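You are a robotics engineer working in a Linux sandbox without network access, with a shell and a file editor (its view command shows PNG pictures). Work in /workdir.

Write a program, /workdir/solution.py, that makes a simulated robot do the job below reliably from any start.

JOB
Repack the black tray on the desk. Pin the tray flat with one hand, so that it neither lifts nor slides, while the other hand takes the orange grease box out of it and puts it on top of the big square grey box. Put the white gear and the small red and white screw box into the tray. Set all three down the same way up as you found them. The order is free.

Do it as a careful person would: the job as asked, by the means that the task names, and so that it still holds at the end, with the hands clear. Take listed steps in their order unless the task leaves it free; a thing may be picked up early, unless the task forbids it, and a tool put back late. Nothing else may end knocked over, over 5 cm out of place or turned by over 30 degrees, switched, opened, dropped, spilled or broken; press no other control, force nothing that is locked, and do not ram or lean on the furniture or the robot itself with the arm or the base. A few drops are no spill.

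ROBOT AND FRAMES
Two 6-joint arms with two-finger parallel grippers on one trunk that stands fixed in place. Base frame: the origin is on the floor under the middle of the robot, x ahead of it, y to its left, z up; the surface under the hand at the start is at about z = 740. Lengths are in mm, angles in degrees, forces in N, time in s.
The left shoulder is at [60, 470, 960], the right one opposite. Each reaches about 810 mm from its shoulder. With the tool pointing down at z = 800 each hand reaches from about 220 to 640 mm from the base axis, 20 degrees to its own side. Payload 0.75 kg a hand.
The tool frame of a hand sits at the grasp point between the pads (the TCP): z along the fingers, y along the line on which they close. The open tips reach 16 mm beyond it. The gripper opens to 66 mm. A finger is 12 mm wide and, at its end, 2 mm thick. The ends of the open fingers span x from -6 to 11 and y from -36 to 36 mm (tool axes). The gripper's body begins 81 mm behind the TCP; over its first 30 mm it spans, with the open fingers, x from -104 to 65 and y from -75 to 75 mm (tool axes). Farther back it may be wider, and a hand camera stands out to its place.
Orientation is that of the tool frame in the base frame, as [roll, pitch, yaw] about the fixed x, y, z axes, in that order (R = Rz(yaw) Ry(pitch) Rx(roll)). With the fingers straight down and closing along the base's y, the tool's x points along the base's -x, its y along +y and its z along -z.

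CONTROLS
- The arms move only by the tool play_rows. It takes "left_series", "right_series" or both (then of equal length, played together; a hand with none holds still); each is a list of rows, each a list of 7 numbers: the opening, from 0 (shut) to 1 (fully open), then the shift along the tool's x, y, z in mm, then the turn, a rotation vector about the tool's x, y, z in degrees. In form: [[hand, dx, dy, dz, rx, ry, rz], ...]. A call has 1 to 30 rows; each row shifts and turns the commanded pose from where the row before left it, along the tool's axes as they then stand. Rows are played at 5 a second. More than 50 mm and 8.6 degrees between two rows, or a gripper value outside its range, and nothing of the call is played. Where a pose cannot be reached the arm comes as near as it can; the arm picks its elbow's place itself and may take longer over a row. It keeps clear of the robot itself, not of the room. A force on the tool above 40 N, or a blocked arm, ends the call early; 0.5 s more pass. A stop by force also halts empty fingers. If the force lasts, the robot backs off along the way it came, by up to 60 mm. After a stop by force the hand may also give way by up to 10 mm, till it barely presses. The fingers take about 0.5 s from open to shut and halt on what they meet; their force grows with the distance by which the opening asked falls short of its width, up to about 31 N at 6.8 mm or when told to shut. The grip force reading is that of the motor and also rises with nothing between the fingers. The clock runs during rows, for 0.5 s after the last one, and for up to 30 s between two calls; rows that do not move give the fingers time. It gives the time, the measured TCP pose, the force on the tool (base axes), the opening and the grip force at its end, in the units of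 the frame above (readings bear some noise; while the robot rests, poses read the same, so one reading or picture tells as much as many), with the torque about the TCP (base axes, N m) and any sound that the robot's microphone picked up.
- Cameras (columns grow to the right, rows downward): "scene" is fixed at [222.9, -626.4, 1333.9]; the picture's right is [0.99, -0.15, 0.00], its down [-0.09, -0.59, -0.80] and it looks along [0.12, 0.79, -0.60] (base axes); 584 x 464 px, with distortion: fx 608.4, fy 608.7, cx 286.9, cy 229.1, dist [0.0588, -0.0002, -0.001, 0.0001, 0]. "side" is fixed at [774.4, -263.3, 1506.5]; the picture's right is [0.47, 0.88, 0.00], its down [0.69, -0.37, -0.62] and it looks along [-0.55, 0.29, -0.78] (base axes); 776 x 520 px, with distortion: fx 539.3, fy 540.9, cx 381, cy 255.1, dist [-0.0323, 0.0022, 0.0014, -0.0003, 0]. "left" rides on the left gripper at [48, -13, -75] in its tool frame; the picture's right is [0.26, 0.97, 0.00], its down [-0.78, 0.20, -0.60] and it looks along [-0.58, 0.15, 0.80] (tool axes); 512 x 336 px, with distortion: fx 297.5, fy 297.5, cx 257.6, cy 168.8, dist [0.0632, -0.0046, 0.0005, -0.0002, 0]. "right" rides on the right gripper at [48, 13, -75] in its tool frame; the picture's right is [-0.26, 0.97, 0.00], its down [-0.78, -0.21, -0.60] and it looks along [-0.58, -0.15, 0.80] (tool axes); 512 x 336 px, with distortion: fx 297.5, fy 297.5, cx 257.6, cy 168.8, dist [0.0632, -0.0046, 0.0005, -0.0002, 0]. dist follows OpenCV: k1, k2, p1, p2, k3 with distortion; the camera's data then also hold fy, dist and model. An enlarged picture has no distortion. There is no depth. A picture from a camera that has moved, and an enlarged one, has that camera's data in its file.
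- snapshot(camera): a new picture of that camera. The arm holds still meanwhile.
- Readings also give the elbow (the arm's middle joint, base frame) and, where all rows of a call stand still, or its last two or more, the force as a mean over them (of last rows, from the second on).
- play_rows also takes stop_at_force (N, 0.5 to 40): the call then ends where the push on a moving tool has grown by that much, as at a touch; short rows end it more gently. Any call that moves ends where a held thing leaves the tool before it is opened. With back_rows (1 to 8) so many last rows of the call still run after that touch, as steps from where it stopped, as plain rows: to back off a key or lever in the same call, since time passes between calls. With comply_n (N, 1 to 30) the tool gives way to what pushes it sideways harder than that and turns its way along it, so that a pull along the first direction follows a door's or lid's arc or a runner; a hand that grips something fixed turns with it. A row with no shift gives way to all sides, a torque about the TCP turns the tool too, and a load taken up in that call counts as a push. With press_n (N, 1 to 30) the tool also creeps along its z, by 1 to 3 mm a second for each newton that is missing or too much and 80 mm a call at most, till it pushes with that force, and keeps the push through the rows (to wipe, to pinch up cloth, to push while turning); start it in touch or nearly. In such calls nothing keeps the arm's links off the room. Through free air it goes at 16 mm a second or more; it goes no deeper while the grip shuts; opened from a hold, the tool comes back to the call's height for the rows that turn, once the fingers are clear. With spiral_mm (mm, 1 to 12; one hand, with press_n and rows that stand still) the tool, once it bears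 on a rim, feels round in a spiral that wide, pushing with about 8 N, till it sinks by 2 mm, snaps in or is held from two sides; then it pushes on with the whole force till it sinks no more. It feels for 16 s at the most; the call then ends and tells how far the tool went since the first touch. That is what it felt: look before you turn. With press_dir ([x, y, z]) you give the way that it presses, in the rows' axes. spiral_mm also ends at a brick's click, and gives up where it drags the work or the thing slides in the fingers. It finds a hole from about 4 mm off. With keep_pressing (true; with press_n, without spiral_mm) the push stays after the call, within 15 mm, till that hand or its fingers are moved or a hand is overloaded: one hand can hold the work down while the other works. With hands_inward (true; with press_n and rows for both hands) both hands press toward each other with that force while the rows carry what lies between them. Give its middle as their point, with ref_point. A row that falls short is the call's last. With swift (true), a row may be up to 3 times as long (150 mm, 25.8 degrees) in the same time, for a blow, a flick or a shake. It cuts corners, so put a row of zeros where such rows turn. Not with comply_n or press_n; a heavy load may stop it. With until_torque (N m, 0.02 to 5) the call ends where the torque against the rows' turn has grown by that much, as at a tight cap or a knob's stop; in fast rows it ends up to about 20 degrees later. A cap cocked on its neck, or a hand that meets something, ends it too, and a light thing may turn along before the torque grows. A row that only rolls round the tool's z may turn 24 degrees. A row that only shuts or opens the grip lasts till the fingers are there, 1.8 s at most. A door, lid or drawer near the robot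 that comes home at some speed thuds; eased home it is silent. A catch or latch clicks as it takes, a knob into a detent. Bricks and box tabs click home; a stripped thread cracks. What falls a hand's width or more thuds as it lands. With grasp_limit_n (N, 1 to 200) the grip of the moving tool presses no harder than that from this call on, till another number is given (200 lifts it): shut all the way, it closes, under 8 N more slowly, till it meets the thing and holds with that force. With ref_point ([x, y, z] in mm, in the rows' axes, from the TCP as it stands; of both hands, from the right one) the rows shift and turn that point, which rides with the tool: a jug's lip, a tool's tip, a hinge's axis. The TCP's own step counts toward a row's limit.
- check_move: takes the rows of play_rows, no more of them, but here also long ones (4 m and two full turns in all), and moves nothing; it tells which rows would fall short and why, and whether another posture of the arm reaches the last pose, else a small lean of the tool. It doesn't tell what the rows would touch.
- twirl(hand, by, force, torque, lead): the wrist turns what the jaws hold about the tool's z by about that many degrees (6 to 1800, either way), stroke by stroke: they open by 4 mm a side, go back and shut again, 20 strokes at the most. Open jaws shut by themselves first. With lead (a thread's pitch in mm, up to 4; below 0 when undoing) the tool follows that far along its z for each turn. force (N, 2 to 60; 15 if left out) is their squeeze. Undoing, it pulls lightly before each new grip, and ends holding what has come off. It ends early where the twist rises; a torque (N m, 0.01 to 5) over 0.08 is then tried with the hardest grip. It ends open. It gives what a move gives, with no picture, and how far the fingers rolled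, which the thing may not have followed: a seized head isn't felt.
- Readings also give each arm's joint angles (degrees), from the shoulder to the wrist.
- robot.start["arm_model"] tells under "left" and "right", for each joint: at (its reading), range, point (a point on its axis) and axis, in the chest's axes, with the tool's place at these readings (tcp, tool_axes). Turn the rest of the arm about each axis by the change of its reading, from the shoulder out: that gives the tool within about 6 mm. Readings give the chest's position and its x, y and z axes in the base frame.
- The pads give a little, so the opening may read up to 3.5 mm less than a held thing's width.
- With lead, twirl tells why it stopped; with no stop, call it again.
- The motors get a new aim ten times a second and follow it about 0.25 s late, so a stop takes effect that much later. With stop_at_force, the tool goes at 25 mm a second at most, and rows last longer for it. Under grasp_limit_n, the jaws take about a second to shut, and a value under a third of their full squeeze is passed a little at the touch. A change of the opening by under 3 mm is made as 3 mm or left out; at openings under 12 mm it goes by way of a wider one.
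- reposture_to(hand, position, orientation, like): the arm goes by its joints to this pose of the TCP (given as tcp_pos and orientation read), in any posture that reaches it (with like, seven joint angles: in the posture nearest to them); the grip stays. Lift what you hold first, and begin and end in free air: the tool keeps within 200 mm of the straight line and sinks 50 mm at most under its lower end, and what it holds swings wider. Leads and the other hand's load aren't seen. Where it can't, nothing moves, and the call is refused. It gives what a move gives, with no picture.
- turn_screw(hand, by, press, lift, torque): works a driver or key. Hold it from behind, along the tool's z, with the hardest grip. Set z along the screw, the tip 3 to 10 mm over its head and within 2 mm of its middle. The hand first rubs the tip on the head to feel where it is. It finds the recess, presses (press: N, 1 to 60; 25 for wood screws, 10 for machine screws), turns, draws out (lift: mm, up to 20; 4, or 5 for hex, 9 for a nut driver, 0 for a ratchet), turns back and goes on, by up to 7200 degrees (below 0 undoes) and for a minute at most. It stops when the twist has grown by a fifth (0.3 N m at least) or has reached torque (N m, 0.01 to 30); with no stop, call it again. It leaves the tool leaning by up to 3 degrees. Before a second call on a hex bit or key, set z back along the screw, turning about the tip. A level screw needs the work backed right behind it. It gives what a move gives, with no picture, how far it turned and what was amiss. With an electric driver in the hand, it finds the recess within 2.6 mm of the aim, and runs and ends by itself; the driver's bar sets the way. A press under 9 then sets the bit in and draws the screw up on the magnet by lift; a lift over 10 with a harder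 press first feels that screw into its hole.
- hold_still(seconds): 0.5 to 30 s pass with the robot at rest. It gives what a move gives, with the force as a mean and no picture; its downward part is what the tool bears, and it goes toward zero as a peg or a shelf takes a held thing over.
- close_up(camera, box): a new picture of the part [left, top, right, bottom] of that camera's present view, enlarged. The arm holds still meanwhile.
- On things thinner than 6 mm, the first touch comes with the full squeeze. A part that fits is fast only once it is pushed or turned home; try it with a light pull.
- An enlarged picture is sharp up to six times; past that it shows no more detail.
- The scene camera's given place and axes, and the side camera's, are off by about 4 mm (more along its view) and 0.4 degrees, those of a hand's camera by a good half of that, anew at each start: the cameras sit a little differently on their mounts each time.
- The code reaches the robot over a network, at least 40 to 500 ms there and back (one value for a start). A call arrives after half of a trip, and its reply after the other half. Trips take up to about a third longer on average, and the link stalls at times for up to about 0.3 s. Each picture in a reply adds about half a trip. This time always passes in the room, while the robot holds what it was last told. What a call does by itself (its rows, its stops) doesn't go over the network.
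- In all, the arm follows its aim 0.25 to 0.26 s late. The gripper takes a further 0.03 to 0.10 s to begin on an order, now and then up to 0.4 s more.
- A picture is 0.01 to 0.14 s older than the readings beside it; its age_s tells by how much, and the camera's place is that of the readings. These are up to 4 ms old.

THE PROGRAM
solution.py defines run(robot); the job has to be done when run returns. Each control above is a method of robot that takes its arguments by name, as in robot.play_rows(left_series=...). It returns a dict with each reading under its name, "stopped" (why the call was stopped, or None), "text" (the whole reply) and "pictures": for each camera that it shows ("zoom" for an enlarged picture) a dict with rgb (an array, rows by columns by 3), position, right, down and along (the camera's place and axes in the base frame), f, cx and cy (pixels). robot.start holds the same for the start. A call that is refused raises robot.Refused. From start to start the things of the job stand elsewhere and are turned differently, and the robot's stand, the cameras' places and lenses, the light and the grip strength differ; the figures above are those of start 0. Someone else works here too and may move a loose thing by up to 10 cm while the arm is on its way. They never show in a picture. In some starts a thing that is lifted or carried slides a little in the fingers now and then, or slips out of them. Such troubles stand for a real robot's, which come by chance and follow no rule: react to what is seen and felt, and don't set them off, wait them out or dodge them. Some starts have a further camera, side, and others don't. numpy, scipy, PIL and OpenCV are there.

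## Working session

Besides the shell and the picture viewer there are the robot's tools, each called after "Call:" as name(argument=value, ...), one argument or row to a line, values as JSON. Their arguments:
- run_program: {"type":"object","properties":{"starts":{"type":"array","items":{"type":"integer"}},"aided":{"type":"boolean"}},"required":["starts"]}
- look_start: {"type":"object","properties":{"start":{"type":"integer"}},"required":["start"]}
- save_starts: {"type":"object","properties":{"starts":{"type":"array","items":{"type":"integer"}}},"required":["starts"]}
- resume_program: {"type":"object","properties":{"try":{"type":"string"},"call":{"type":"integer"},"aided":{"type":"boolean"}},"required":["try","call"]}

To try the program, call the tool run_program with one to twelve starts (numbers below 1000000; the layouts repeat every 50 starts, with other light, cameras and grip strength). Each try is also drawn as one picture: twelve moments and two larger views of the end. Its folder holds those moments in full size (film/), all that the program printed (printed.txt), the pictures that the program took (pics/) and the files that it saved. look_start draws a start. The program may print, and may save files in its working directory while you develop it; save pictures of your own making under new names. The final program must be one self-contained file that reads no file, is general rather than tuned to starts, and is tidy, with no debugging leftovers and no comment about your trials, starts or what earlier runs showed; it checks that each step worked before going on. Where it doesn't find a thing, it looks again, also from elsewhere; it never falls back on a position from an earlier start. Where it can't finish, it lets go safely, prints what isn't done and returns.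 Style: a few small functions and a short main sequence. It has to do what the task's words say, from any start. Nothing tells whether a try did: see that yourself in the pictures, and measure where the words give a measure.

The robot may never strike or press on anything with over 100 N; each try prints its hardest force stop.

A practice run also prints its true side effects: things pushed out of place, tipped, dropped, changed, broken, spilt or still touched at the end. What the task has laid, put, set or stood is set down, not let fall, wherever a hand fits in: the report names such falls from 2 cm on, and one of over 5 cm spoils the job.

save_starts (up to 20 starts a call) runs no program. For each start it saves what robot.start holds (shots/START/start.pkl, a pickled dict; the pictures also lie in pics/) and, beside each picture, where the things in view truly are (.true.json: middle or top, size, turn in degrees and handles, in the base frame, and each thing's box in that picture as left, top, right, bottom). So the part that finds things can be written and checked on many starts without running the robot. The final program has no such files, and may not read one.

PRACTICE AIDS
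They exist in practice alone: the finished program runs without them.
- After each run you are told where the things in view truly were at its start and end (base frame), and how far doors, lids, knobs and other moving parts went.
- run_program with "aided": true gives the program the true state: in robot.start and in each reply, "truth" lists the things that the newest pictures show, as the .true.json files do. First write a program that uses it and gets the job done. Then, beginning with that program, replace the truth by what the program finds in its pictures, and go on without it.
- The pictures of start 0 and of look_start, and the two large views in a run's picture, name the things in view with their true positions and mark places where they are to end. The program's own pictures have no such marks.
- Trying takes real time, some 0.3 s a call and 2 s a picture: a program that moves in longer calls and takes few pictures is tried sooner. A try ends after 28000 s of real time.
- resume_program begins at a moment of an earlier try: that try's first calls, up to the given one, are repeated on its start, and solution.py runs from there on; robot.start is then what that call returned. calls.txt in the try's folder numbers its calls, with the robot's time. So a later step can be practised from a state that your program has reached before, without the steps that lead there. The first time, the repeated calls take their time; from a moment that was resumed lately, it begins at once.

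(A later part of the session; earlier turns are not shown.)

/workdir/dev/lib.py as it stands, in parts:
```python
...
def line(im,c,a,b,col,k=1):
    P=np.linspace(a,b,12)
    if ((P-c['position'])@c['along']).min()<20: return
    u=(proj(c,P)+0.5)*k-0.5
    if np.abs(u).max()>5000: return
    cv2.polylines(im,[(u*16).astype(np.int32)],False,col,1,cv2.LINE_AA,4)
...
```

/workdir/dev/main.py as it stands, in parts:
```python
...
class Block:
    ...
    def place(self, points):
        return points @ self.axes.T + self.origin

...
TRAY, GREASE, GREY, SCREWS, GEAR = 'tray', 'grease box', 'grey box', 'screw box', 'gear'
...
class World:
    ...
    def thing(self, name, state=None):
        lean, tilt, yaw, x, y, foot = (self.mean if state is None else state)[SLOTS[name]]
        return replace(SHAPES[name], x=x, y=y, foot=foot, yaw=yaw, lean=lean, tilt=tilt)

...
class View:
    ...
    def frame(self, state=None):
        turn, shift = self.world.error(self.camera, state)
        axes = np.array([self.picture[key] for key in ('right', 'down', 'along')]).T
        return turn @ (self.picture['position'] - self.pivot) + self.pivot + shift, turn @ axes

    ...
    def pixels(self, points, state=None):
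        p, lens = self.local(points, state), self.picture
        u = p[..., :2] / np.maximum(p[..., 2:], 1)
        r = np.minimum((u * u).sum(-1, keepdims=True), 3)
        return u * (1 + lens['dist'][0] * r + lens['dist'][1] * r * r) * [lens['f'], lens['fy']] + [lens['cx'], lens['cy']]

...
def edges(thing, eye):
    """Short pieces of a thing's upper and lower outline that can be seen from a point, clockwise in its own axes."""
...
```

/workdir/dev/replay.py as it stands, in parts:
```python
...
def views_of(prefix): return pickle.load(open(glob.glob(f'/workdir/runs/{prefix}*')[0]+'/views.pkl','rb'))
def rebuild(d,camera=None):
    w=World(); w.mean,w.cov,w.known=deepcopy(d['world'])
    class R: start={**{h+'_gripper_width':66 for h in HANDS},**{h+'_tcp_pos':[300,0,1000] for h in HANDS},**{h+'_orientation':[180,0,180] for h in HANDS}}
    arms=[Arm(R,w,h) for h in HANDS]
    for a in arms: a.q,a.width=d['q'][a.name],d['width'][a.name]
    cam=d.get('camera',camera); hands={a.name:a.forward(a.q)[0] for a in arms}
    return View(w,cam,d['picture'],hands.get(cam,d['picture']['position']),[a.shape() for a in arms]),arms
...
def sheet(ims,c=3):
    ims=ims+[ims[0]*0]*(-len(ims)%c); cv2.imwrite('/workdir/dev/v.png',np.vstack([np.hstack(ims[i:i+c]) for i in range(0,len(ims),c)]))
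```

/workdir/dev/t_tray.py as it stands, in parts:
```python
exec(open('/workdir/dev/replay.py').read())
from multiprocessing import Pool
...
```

```bash
cd /workdir/runs; cut -c1-200 015_start2/log.txt; for s in 7 32; do echo; cut -c1-200 015_start$s/log.txt | head -22; done
```

```text
  1     0 see#1 scene grey box 330 OK (0.50 0 0.94 0 0.09) at [318 212 740 12] cam [0.0 0.1 -0.0 -0.0 -0.0 0.2] err [-4.4 1.0 -0.0 -0.4]
  1     0 see#2 scene screw box 330 OK (0.88 0 1.00 0 0.11) at [271 -54 743 246] cam [0.1 0.1 -0.0 0.0 -0.1 0.2] err [-5.5 2.7 0.0 -0.3]
  1     0 see#3 scene grease box 330 OK (0.88 0 1.00 0 0.10) at [472 58 744 270] cam [0.1 0.2 -0.0 0.1 -0.1 -0.2] err [-8.3 3.5 0.1 0.1]
  1     0 see#4 scene gear 330 OK (0.91 0 0.85 0 0.10) at [356 -78 743 4] cam [0.2 0.2 -0.0 0.1 -0.1 -0.3] err [-8.4 6.3 0.1 4.4]
  1     0 see#5 scene tray 330 NO  
  2     0 see#6 side tray 330 OK (0.70 0 0.65 0 0.34) at [480 118 740 92] cam [-0.1 -0.1 -0.0 0.0 0.0 -0.5] err [-10.0 1.5 0.0 2.2]
  3    12   move l [240 300 1020 -50 0 0] off [-1.9 -1.1 2.3 -0.0 -0.1 0.5] F [9 -10 4] w 66.1 
  4    15   move r [240 -290 1020 50 0 0] off [-0.7 1.3 0.6 -0.1 0.4 0.6] F [8 10 2] w 66.1 
  4    15 grip l 66.0 -> 66.1 force 0.2
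  5    17   move l [269 231 939 -40 -0 -10] off [1.1 0.6 -4.6 -0.2 0.3 -0.8] F [-9 11 -1] w 66.1 
  6    17 see#7 left grey box 130 OK (0.78 0 0.99 8 0.08) at [322 217 740 12] cam [-4.3 3.9 3.0 -8.0 -1.1 5.4] err [0.1 5.7 -0.4 -0.4]
  7    19   move l [240 300 1020 -50 0 0] off [-0.7 3.3 1.8 0.3 0.3 1.2] F [9 -10 3] w 66.1 
  7    19 grip r 66.0 -> 66.1 force 0.0
  8    24   move r [420 -11 869 60 0 20] off [-1.4 -4.0 -9.4 -0.1 -0.1 -1.3] F [-14 -17 2] w 66.1 
  9    24 see#8 right grease box 130 OK (0.88 0 1.00 2 0.08) at [479 60 744 270] cam [0.4 2.1 -1.7 -0.9 2.9 6.7] err [-1.4 5.4 -0.1 0.2]
  9    24 plan_pinned 3.2 pin [404 48 780 22 0 60] grasp [467 60 778 0 0 7] land [312 222 814 -33 0 7]
 10    29 grip r 0 -> 0.0 force 23.8
 11    32   move r [404 48 825 22 0 60] off [1.0 -1.9 0.3 -0.2 -0.5 -0.0] F [-6 -14 7] w 0.0 
 12    33   move r [404 48 810 22 0 60] off [-0.9 -0.2 -0.8 0.0 0.1 -0.2] F [-7 -14 9] w 0.0 
 13    34   move r [404 48 798 22 0 60] off [1.5 -0.2 0.3 -0.2 -0.1 0.2] F [-6 -13 9] w 0.0 
 14    34 TRAY hover [490.0, 117.0, 756.0] -90.0 [740.0, 772.0] None [405.2 47.9 798.0 22.0 -0.1 60.2] [-6 -13 9] pic 14
 15    36 press {'right_mean force': [-7.08, -15.0, 10.55], 'right_still pressing with': 8}
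 15    36 press_down [407.3 50.3 795.8 22.0 0.2 60.9] F [-7 -15 12]
 16    36 TRAY pinned [491.0, 118.0, 756.0] -90.0 [740.0, 772.0] 8 [407.3 50.3 795.8 22.0 0.2 60.9] [-7 -15 12] pic 16
 17    37 grip l 50 -> 50.0 force 0.1
 18    42   move l [467 60 833 0 0 7] off [-2.6 -3.6 -10.7 -0.3 1.1 -1.2] F [-21 24 1] w 50.0 
 19    42 see#9 left grease box 0 OK (0.00 0 1.00 2 0.10) at [479 59 744 270] cam [-5.0 3.6 2.6 -10.7 1.8 1.9] err [-3.7 0.2 -0.1 0.2]
 20    43   move l [467 59 811 0 0 7] off [0.7 1.4 0.8 0.2 -0.2 0.1] F [-17 20 3] w 50.0 
 21    43 see#10 left grease box 0 OK (0.00 0 1.00 0 0.11) at [479 59 744 270] cam [-5.2 3.6 2.6 -10.7 2.0 2.0] err [-3.7 0.1 -0.1 0.2]
 22    45   move l [467 59 799 0 -0 7] off [1.3 -0.7 0.6 -0.0 -0.1 -0.0] F [-20 23 2] w 50.0 
 23    46   move l [467 59 791 0 -0 7] off [-2.2 0.7 -1.0 0.1 -0.2 -0.1] F [6 -8 4] w 50.0 P
 24    48   move l [467 59 781 0 -0 7] off [0.0 1.2 0.1 -0.0 -0.0 -0.0] F [-20 21 3] w 50.0 P
 25    49   move l [467 59 778 0 -0 7] off [0.1 0.1 0.3 -0.0 -0.1 -0.0] F [-19 21 4] w 49.7 P
 26    50 grip l 0 -> 36.8 force 31.1
 27    52   move l [467 59 823 0 -0 7] off [-1.2 3.0 -4.6 -0.0 0.4 -0.8] F [-1 -0 -8] w 36.8 
 28    52 TRAY taken [494.0, 122.0, 756.0] -90.0 [740.0, 772.0] 8 [407.9 49.1 795.8 21.9 0.1 60.9] [-5 -12 15] pic 28
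 29    58   move l [312 222 830 -33 0 7] off [0.4 -1.4 2.9 0.4 0.1 0.7] F [1 -4 6] w 36.8 
 30    58 see#11 left grease box 0 OK (0.00 0 1.00 0 0.14) at [325 213 795 -124][3 -2] cam [-5.0 3.6 2.6 -11.2 2.2 2.4] err [-3.0 -2.9 -1.6 -2.7] TILTED [797.0, 834.0]
 30    58 see#12 left grey box 0 NO (0.00 0 0.68 2 0.15) (0.00 1 0.61 0 0.22) (0.00 2 0.61 1 0.25) 
 30    58 see#13 left grey box 130 NO  
 31    61   move l [310 220 834 -33 3 5] off [-0.1 0.2 -0.4 -0.6 -0.0 0.2] F [-8 10 1] w 36.8 
 32    62   move l [310 220 825 -33 3 5] off [-0.6 -0.4 0.2 0.2 -0.1 -0.2] F [-0 0 5] w 36.8 P
 33    63   move l [310 220 816 -33 3 5] off [0.7 -0.8 2.6 -0.0 -0.1 -0.0] F [-2 0 7] w 36.8 P
 34    64   move l [310 220 810 -33 3 5] off [1.2 -1.7 5.9 0.1 -0.2 0.3] F [-1 0 20] w 36.8 P
 35    66   move l [310 220 807 -33 3 5] off [2.1 -2.5 8.5 0.0 -0.3 0.9] F [1 -2 23] w 36.8 P
 36    67   move l [312 217 815 -33 2 6] off [0.2 -0.5 0.1 0.0 -0.0 0.1] F [1 3 7] w 36.8 
 37    68 grip l 50 -> 49.7 force 0.1
 38    71   move l [312 217 865 -33 2 6] off [-0.1 -1.5 3.4 -0.1 -0.4 0.0] F [-2 2 -11] w 49.7 
 39    71 TRAY set [495.0, 123.0, 756.0] -90.0 [740.0, 772.0] 8 [407.7 49.2 795.8 22.0 0.1 60.9] [-2 -4 14] pic 39
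 40    71 see#14 left grease box 40 OK (0.68 0 1.00 1 0.10) at [326 213 780 -122] cam [-4.7 3.5 2.6 -12.8 2.8 5.1] err [-1.9 -0.9 -0.5 -1.1]
 40    71 transfer grease box risk 3.2 done
 41    73   move r [407 50 841 22 0 61] off [-0.5 -3.1 -21.2 -0.2 -0.3 -1.1] F [7 17 -11] w 0.0 
 42    75   move r [407 50 841 22 0 61] off [-2.1 0.8 -1.0 0.5 -0.2 0.0] F [9 17 -11] w 0.0 
 43    79   move r [240 -290 1020 50 0 0] off [-2.2 -5.2 2.7 -0.2 0.3 1.8] F [0 3 -8] w 0.0 
 44    81 grip l 66.0 -> 65.5 force 0.1
 45    85   move l [281 -10 906 -120 -0 -10] off [1.1 2.0 -10.5 0.3 -0.7 -1.1] F [-12 31 -4] w 65.5 
 46    85 see#15 left screw box 130 OK (0.88 0 1.00 3 0.11) at [275 -53 743 246] cam [-3.3 3.9 1.9 -11.8 8.0 1.6] err [-0.6 4.0 0.1 0.1]
 46    85 grip l 66.0 -> 65.5 force 0.1
 48    93   move l [277 -49 824 66 -0 -14] off [0.6 1.1 -0.6 0.0 0.0 -0.2] F [-10 23 2] w 65.5 
 49    93 see#16 left screw box 0 OK (0.00 0 1.00 9 0.11) at [275 -52 743 246] cam [-2.2 4.4 2.3 -3.1 0.8 8.3] err [-1.2 4.6 0.0 -0.4]
 50    95   move l [276 -49 802 66 -0 -14] off [-1.6 0.8 -1.2 0.1 0.2 0.1] F [12 -25 -6] w 65.5 
 51    95 see#17 left screw box 0 OK (0.00 0 1.00 2 0.14) at [275 -52 743 246] cam [-2.4 5.0 3.0 -1.2 1.2 9.3] err [-1.2 4.5 0.0 -0.3]
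 52    97   move l [276 -49 790 66 -0 -14] off [-0.5 1.5 0.8 -0.3 0.0 0.5] F [-2 6 4] w 65.5 
 53    98   move l [276 -49 782 66 -0 -14] off [0.3 2.0 -1.9 0.1 0.7 0.0] F [-6 15 5] w 65.5 P
 54   100   move l [276 -49 771 66 -0 -14] off [1.0 -0.0 -0.0 0.3 0.1 -0.2] F [-3 5 5] w 65.5 P
 55   101 grip l 0 -> 49.3 force 33.1
 56   104   move l [276 -49 814 66 -0 -14] off [1.2 -0.7 -4.0 0.3 0.1 -0.1] F [1 -0 -10] w 49.3 
 58   114   move l [469 149 814 -88 0 -14] off [-0.6 -0.3 -2.6 0.1 -1.0 0.8] F [19 -19 -6] w 49.3 
 59   114 see#18 left screw box 0 OK (0.00 0 0.99 1 0.12) at [468 154 775 92][2 3] cam [-2.4 4.9 3.0 -1.3 0.9 10.5] err [4.7 -2.3 13.2 0.2] TILTED [762.0, 794.0]
 59   114 see#19 left tray 130 NO  
 60   117   move l [468 146 797 -88 1 -16] off [-0.9 -1.6 3.1 0.0 0.5 0.2] F [5 -6 4] w 49.3 
 61   119   move l [468 146 791 -88 1 -16] off [1.4 -1.6 2.9 -0.1 0.1 0.1] F [-21 20 5] w 49.3 P
 62   120   move l [468 146 785 -88 1 -16] off [1.4 -1.9 7.1 0.0 0.2 0.4] F [-4 0 10] w 49.3 P
 63   121   move l [469 145 792 -88 1 -16] off [-0.2 0.9 -0.2 0.1 -0.3 -0.1] F [-1 -1 6] w 49.3 
 64   123 grip l 60 -> 60.2 force 0.1
 65   125   move l [469 146 842 -88 1 -16] off [-0.4 -1.0 -0.5 -0.1 -0.4 -0.1] F [-3 2 -9] w 60.2 
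 66   125 see#20 left screw box 40 OK (0.81 0 1.00 5 0.12) at [469 154 745 93] cam [-2.6 5.2 3.0 -1.1 0.5 1.5] err [4.5 -0.1 0.6 -0.0]
 66   125 transfer screw box risk 1.5 done
 67   127 grip l 66.0 -> 66.1 force 0.0
 68   129   move l [361 -9 871 -100 0 5] off [1.2 -0.1 -1.9 -0.2 0.4 -0.4] F [-14 23 -1] w 66.1 
 69   129 see#21 left gear 130 OK (0.91 0 0.92 1 0.07) at [363 -80 743 4] cam [-3.0 5.4 2.1 -3.4 1.1 1.7] err [-0.6 4.3 -0.1 4.4]
 69   129 grip l 66.0 -> 66.1 force 0.0
 70   132   move l [360 -75 816 -56 -0 21] off [-0.9 1.1 1.0 0.1 0.2 0.1] F [-6 13 4] w 66.1 
 71   132 see#22 left gear 0 NO (0.00 0 0.35 1 0.14) (0.00 1 0.47 1 0.12) (0.00 2 0.36 0 0.14) 
 71   132 see#23 left gear 30 OK (0.71 0 0.88 6 0.11) (0.71 1 0.88 0 0.12) (0.71 2 0.88 1 0.11) at [363 -80 743 4] cam [-3.2 4.9 2.5 -0.6 8.4 0.5] err [-0.9 4.1 -0.0 4.0]
 72   135   move l [360 -75 789 -56 -0 21] off [-0.0 1.1 -1.5 0.1 -0.1 -0.2] F [-12 24 4] w 66.1 
 73   135 see#24 left gear 0 NO (0.00 0 0.93 1 0.16) (0.00 1 0.93 1 0.16) (0.00 2 0.93 0 0.16) 
 73   135 see#25 left gear 30 NO (0.75 0 0.93 1 0.16) (0.75 1 0.93 1 0.16) (0.75 2 0.93 0 0.16) 
 73   135 PRINT the gear is not under the left hand
 73   135 grip l 66.0 -> 66.1 force 0.1
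 74   139   move l [360 -74 857 -56 -0 21] off [-0.1 -0.9 -2.7 0.1 0.0 -0.2] F [1 -3 -8] w 66.1 
 74   139 grip l 66.0 -> 66.1 force 0.1
 75   140   move l [317 -28 871 -60 0 5] off [-1.6 1.0 1.7 -0.2 0.0 -0.0] F [6 -12 -5] w 66.1 
 76   140 see#26 left gear 130 OK (0.91 0 0.93 5 0.07) at [363 -80 743 3] cam [-4.0 5.9 0.9 -2.4 5.7 0.3] err [-1.4 4.0 0.0 3.2]
 76   140 grip l 66.0 -> 66.1 force 0.1
 77   143   move l [359 -75 816 -57 -0 21] off [2.7 0.2 2.1 0.1 0.2 -0.2] F [-12 25 2] w 66.1 
 78   143 see#27 left gear 0 OK (0.00 0 0.92 3 0.11) at [362 -80 743 3] cam [-3.9 5.7 0.4 -1.0 9.3 -0.4] err [-1.8 4.0 0.1 2.5]
 79   145   move l [359 -75 789 -57 -0 21] off [0.2 0.1 0.3 0.2 0.1 0.3] F [2 -2 5] w 66.1 
 80   145 see#28 left gear 0 OK (0.00 0 0.88 2 0.15) at [362 -80 743 2] cam [-3.6 5.3 0.6 -1.5 9.1 0.9] err [-1.9 4.0 0.1 2.3]
 81   146   move l [359 -75 777 -58 -0 21] off [0.5 -1.7 -0.3 0.2 -0.1 -0.2] F [-11 24 4] w 66.1 
 82   148   move l [359 -75 768 -58 -0 21] off [0.2 0.9 0.3 -0.3 -0.0 0.3] F [3 -7 4] w 66.1 P
 83   149   move l [359 -75 761 -58 -0 21] off [-0.6 1.7 -1.6 -0.3 0.1 -0.3] F [-12 24 6] w 66.1 P
 84   151 grip l 0 -> 47.9 force 32.9
 85   153   move l [359 -75 806 -58 -0 21] off [-1.2 1.0 -2.4 -0.4 0.2 0.0] F [5 -10 -8] w 47.9 
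 86   159   move l [499 77 806 -58 0 21] off [-2.1 0.1 -2.3 -0.1 -0.9 0.1] F [19 -17 -6] w 47.9 
 87   159 see#29 left gear 0 NO (0.00 0 0.90 0 0.18) (0.00 1 0.90 0 0.18) (0.00 2 0.90 0 0.18)  TILTED [788.0, 811.0]
 87   159 see#30 left tray 130 NO  
 88   163   move l [499 77 777 -58 0 21] off [-0.2 -0.6 2.1 0.1 0.1 0.2] F [3 -2 5] w 47.9 
 89   164   move l [499 77 770 -58 0 21] off [1.9 -0.6 0.7 0.1 -0.2 -0.0] F [-17 15 4] w 47.9 P
 90   165   move l [499 77 762 -58 0 21] off [0.8 -0.0 0.7 0.0 -0.3 -0.1] F [6 -4 5] w 47.9 P
 91   166   move l [499 77 754 -58 0 21] off [1.7 -1.2 6.0 0.1 -0.2 0.3] F [-5 5 10] w 47.9 P
 92   168   move l [499 77 751 -58 0 21] off [2.4 -2.0 8.8 0.2 -0.1 0.5] F [-8 8 14] w 47.9 P
 93   169   move l [502 75 760 -58 -0 21] off [0.1 -0.3 -0.1 0.0 -0.0 0.1] F [-8 8 6] w 47.9 
 94   170 grip l 60 -> 59.8 force 0.1
 95   173   move l [502 76 810 -57 -0 22] off [0.7 -2.4 -3.2 -0.2 0.0 -0.5] F [-2 3 -10] w 59.8 
 96   173 see#31 left gear 40 OK (0.68 0 0.87 2 0.11) (0.68 1 0.87 1 0.11) (0.68 2 0.87 1 0.11) at [503 70 744 2] cam [-4.0 4.4 0.6 -2.1 10.0 3.2] err [-5.6 4.1 -0.2 1.2]
 96   173 transfer gear risk 1.7 done
 97   179   move l [240 300 1020 -50 0 0] off [-1.6 5.2 4.9 0.1 0.1 1.8] F [8 -11 3] w 59.8 

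  1     0 see#1 scene grey box 330 OK (0.82 0 1.00 0 0.08) at [317 101 740 273] cam [-0.0 0.1 -0.0 0.0 -0.0 0.9] err [11.8 -5.1 -0.1 -0.2]
  1     0 see#2 scene screw box 330 OK (0.90 0 1.00 0 0.09) at [335 -71 743 287] cam [-0.0 0.1 -0.0 0.0 -0.0 0.9] err [9.1 -6.1 0.0 -0.5]
  1     0 see#3 scene grease box 330 OK (0.91 0 0.97 0 0.06) at [490 47 744 269] cam [0.0 0.2 -0.0 0.1 -0.0 0.5] err [9.7 -8.5 0.1 -0.9]
  1     0 see#4 scene gear 330 OK (0.91 0 0.87 0 0.06) at [417 -164 743 8] cam [0.0 0.3 -0.0 0.1 -0.0 -0.2] err [4.7 -7.0 0.2 3.0]
  1     0 see#5 scene tray 330 OK (0.87 0 0.96 0 0.15) at [501 111 740 89] cam [0.2 0.3 -0.0 0.1 -0.1 -0.0] err [11.4 -5.6 -0.2 -0.7]
  2     9   move l [240 300 1020 -50 0 0] off [-2.7 0.5 2.0 0.2 0.0 0.9] F [8 -10 2] w 65.9 
  3    12   move r [240 -290 1020 50 0 0] off [0.3 1.2 2.8 0.2 -0.2 0.9] F [9 10 3] w 65.9 
  3    12 grip l 66.0 -> 65.9 force 0.0
  4    15   move l [288 145 939 -80 -0 -10] off [1.1 2.6 -8.4 0.1 -0.4 -1.2] F [-8 13 -3] w 65.9 
  5    15 see#6 left grey box 130 OK (0.63 0 0.96 6 0.08) at [307 101 740 273] cam [3.7 -2.2 -1.0 9.2 3.9 -4.4] err [2.3 -4.5 0.1 -0.1]
  6    18   move l [240 300 1020 -50 0 0] off [-1.9 0.8 3.7 -0.3 -0.2 0.9] F [7 -9 3] w 65.9 
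  6    18 grip r 66.0 -> 65.9 force 0.0
  7    22   move r [424 -25 869 60 0 20] off [-2.8 -4.3 -10.3 -0.3 0.5 -1.3] F [-14 -16 0] w 65.9 
  8    22 see#7 right grease box 130 OK (0.90 0 1.00 5 0.08) at [480 50 744 270] cam [2.5 3.2 -4.7 3.9 -2.6 3.0] err [-0.4 -5.2 0.1 -0.5]
  8    22 plan_pinned 4.3 pin [410 22 784 -102 42 -31] grasp [478 50 779 -0 -0 7] land [304 104 815 -42 0 7]
  9    26 grip r 0 -> 0.0 force 20.2
  9    26 PRINT no clear way for the right hand
  9    26 grip l 66.0 -> 65.9 force 0.1
 10    31   move r [240 -290 1020 50 0 0] off [-0.7 -0.5 1.6 -0.4 -0.3 1.2] F [9 9 3] w 0.0 
 10    31 grip l 66.0 -> 65.9 force 0.1
 11    34   move l [280 145 940 -80 -0 -10] off [2.1 -1.5 -3.1 0.0 -0.1 -0.8] F [-8 14 -3] w 65.9 
 12    34 see#8 left grey box 130 OK (0.76 0 0.96 0 0.09) at [305 103 740 273] cam [3.8 -1.5 -1.2 8.4 5.4 -5.4] err [-0.1 -3.1 0.1 0.0]

  1     0 see#1 scene grey box 330 OK (0.72 0 0.98 0 0.08) at [336 162 740 191] cam [0.2 0.1 -0.0 -0.0 -0.1 0.5] err [-1.6 4.4 -0.0 0.4]
  1     0 see#2 scene screw box 330 OK (0.87 0 0.97 0 0.09) at [381 -72 743 96] cam [0.2 0.1 -0.0 -0.0 -0.1 0.5] err [-1.0 3.1 0.0 0.5]
  1     0 see#3 scene grease box 330 OK (0.87 0 0.79 0 0.08) (0.54 0 0.22 0 0.35) (0.51 0 0.16 0 0.40) at [528 8 744 270] cam [0.1 0.2 -0.0 0.0 -0.1 0.4] err [-1.7 2.7 0.1 0.3]
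  1     0 see#4 scene gear 330 OK (0.88 0 0.79 0 0.09) (0.68 0 0.28 0 1.00) (0.66 0 0.05 0 1.00) at [405 -194 743 3] cam [0.1 0.2 -0.0 0.0 -0.0 -0.6] err [-2.0 1.9 0.2 3.3]
  1     0 see#5 scene tray 330 OK (0.67 0 0.99 0 0.20) at [540 71 740 90] cam [0.2 0.1 0.0 -0.0 -0.1 -0.5] err [-0.2 4.4 -0.1 0.3]
  2     9   move l [240 300 1020 -50 0 0] off [-1.3 -0.6 1.5 0.1 -0.4 0.7] F [8 -10 4] w 66.0 
  3    12   move r [240 -290 1020 50 0 0] off [0.5 0.3 2.7 -0.2 0.0 0.7] F [7 10 2] w 66.0 
  3    12 grip l 66.0 -> 66.0 force 0.0
  4    15   move l [298 192 939 -60 -0 -10] off [-0.2 2.8 -5.2 -0.2 0.1 -1.2] F [-10 13 -3] w 66.0 
  5    15 see#6 left grey box 130 OK (0.82 0 0.98 2 0.09) at [338 163 740 191] cam [1.4 1.3 4.2 -1.2 -2.2 1.6] err [0.1 4.9 -0.2 0.2]
  6    18   move l [240 300 1020 -50 0 0] off [-0.1 0.1 2.5 0.0 0.1 1.3] F [8 -9 3] w 66.0 
  6    18 grip r 66.0 -> 66.0 force 0.0
  7    22   move r [473 -64 868 60 0 20] off [-4.6 -2.8 -12.6 0.3 0.4 -1.6] F [-14 -12 1] w 66.0 
  8    22 see#7 right grease box 130 OK (0.86 0 1.00 1 0.09) at [530 7 744 270] cam [-1.1 -0.6 2.1 1.4 4.7 0.0] err [-0.4 1.5 0.2 0.0]
  8    22 plan_pinned 5.5 pin [462 65 780 -70 60 0] grasp [534 8 779 0 -5 21] land [339 157 815 -79 0 21]
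  9    29 grip r 0 -> 0.0 force 17.5
  9    29 PRINT no clear way for the right hand
  9    29 grip l 66.0 -> 66.0 force 0.1
 10    32   move r [472 -61 860 62 -1 18] off [-0.7 -0.9 -1.2 -0.3 0.1 -0.5] F [-2 -1 -9] w 0.0 
 11    36   move r [240 -290 1020 50 0 0] off [-1.7 -1.0 4.3 0.1 -0.2 1.7] F [8 9 2] w 0.0 
 11    36 grip l 66.0 -> 66.0 force 0.1
 12    38   move l [299 192 939 -60 -0 -10] off [0.3 -0.4 -6.0 -0.0 -0.1 -1.2] F [-10 12 -4] w 66.0 
```

View /workdir/runs/015_start2/film.png

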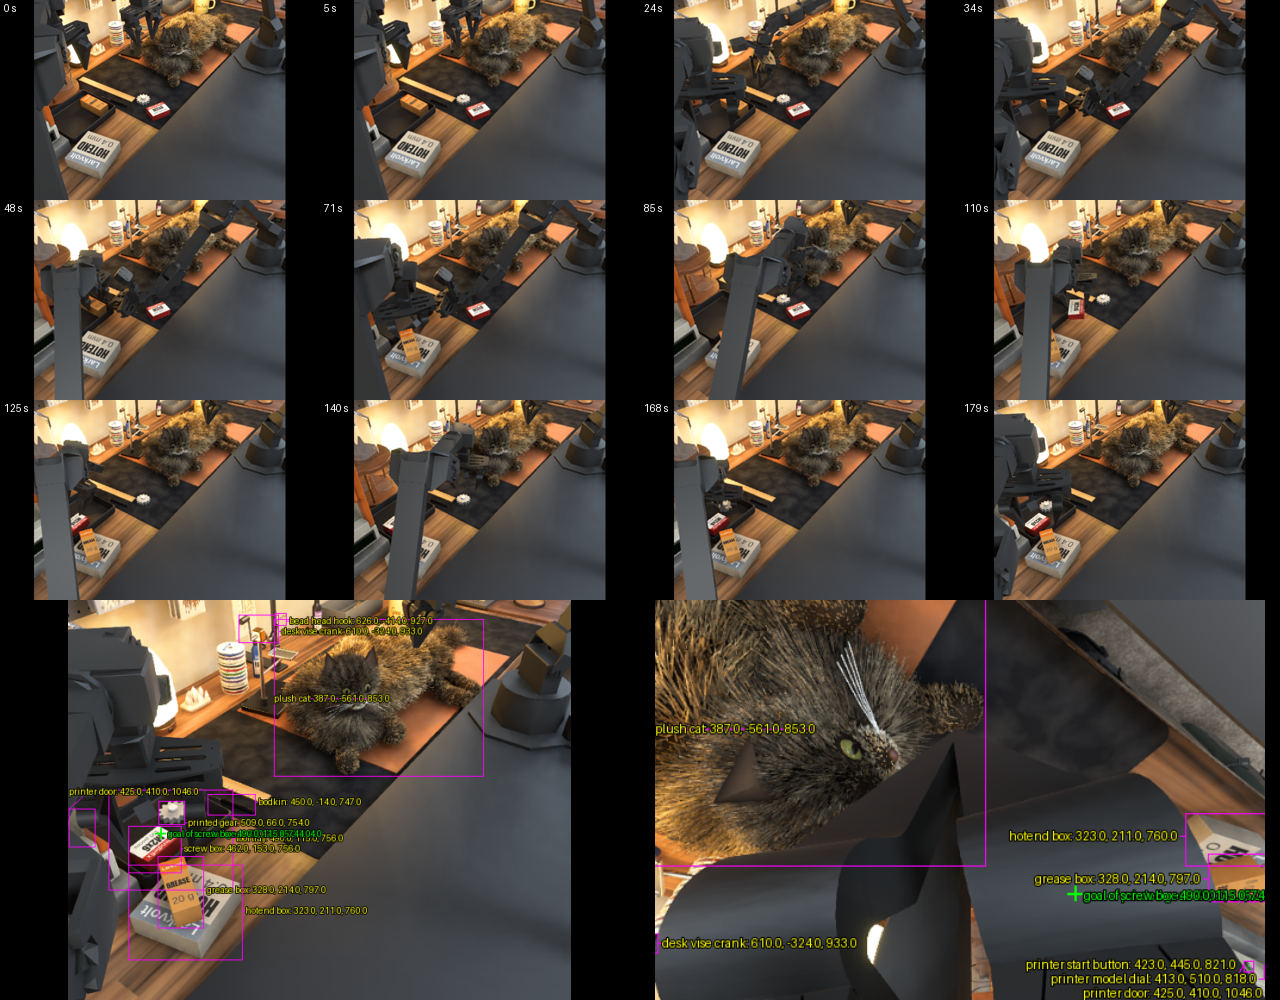

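```bash
cd /workdir/dev; export OMP_NUM_THREADS=1 OPENBLAS_NUM_THREADS=1; cat > pinpics.py <<'E'
exec(open('/workdir/dev/replay.py').read())
ims=[]
for p in sys.argv[1:]:
  for d in views_of(p):
    if 'tag' in d:
        v,_=rebuild(d,'right'); im=(255*(d['picture']['rgb'][:,:,::-1]/255)**.6).astype(np.uint8).copy(); t=v.world.thing(TRAY)
        for a,b in v.pixels(t.place(edges(t,v.frame()[0]))): 
            if np.abs([a,b]).max()<2000: cv2.line(im,tuple(a.astype(int)),tuple(b.astype(int)),(0,255,0),1,cv2.LINE_AA)
        cv2.putText(im,p+' '+d['tag'],(5,20),0,.6,(255,255,0),2); ims.append(im)
sheet(ims,2 if len(ims)<5 else 3)
E
python pinpics.py 015_start2; ls ../runs/015_start2/film | head -20
```

```text
00_0s.png
01_5s.png
02_24s.png
03_34s.png
04_48s.png
05_71s.png
06_85s.png
07_110s.png
08_125s.png
09_140s.png
10_168s.png
11_179s.png
```

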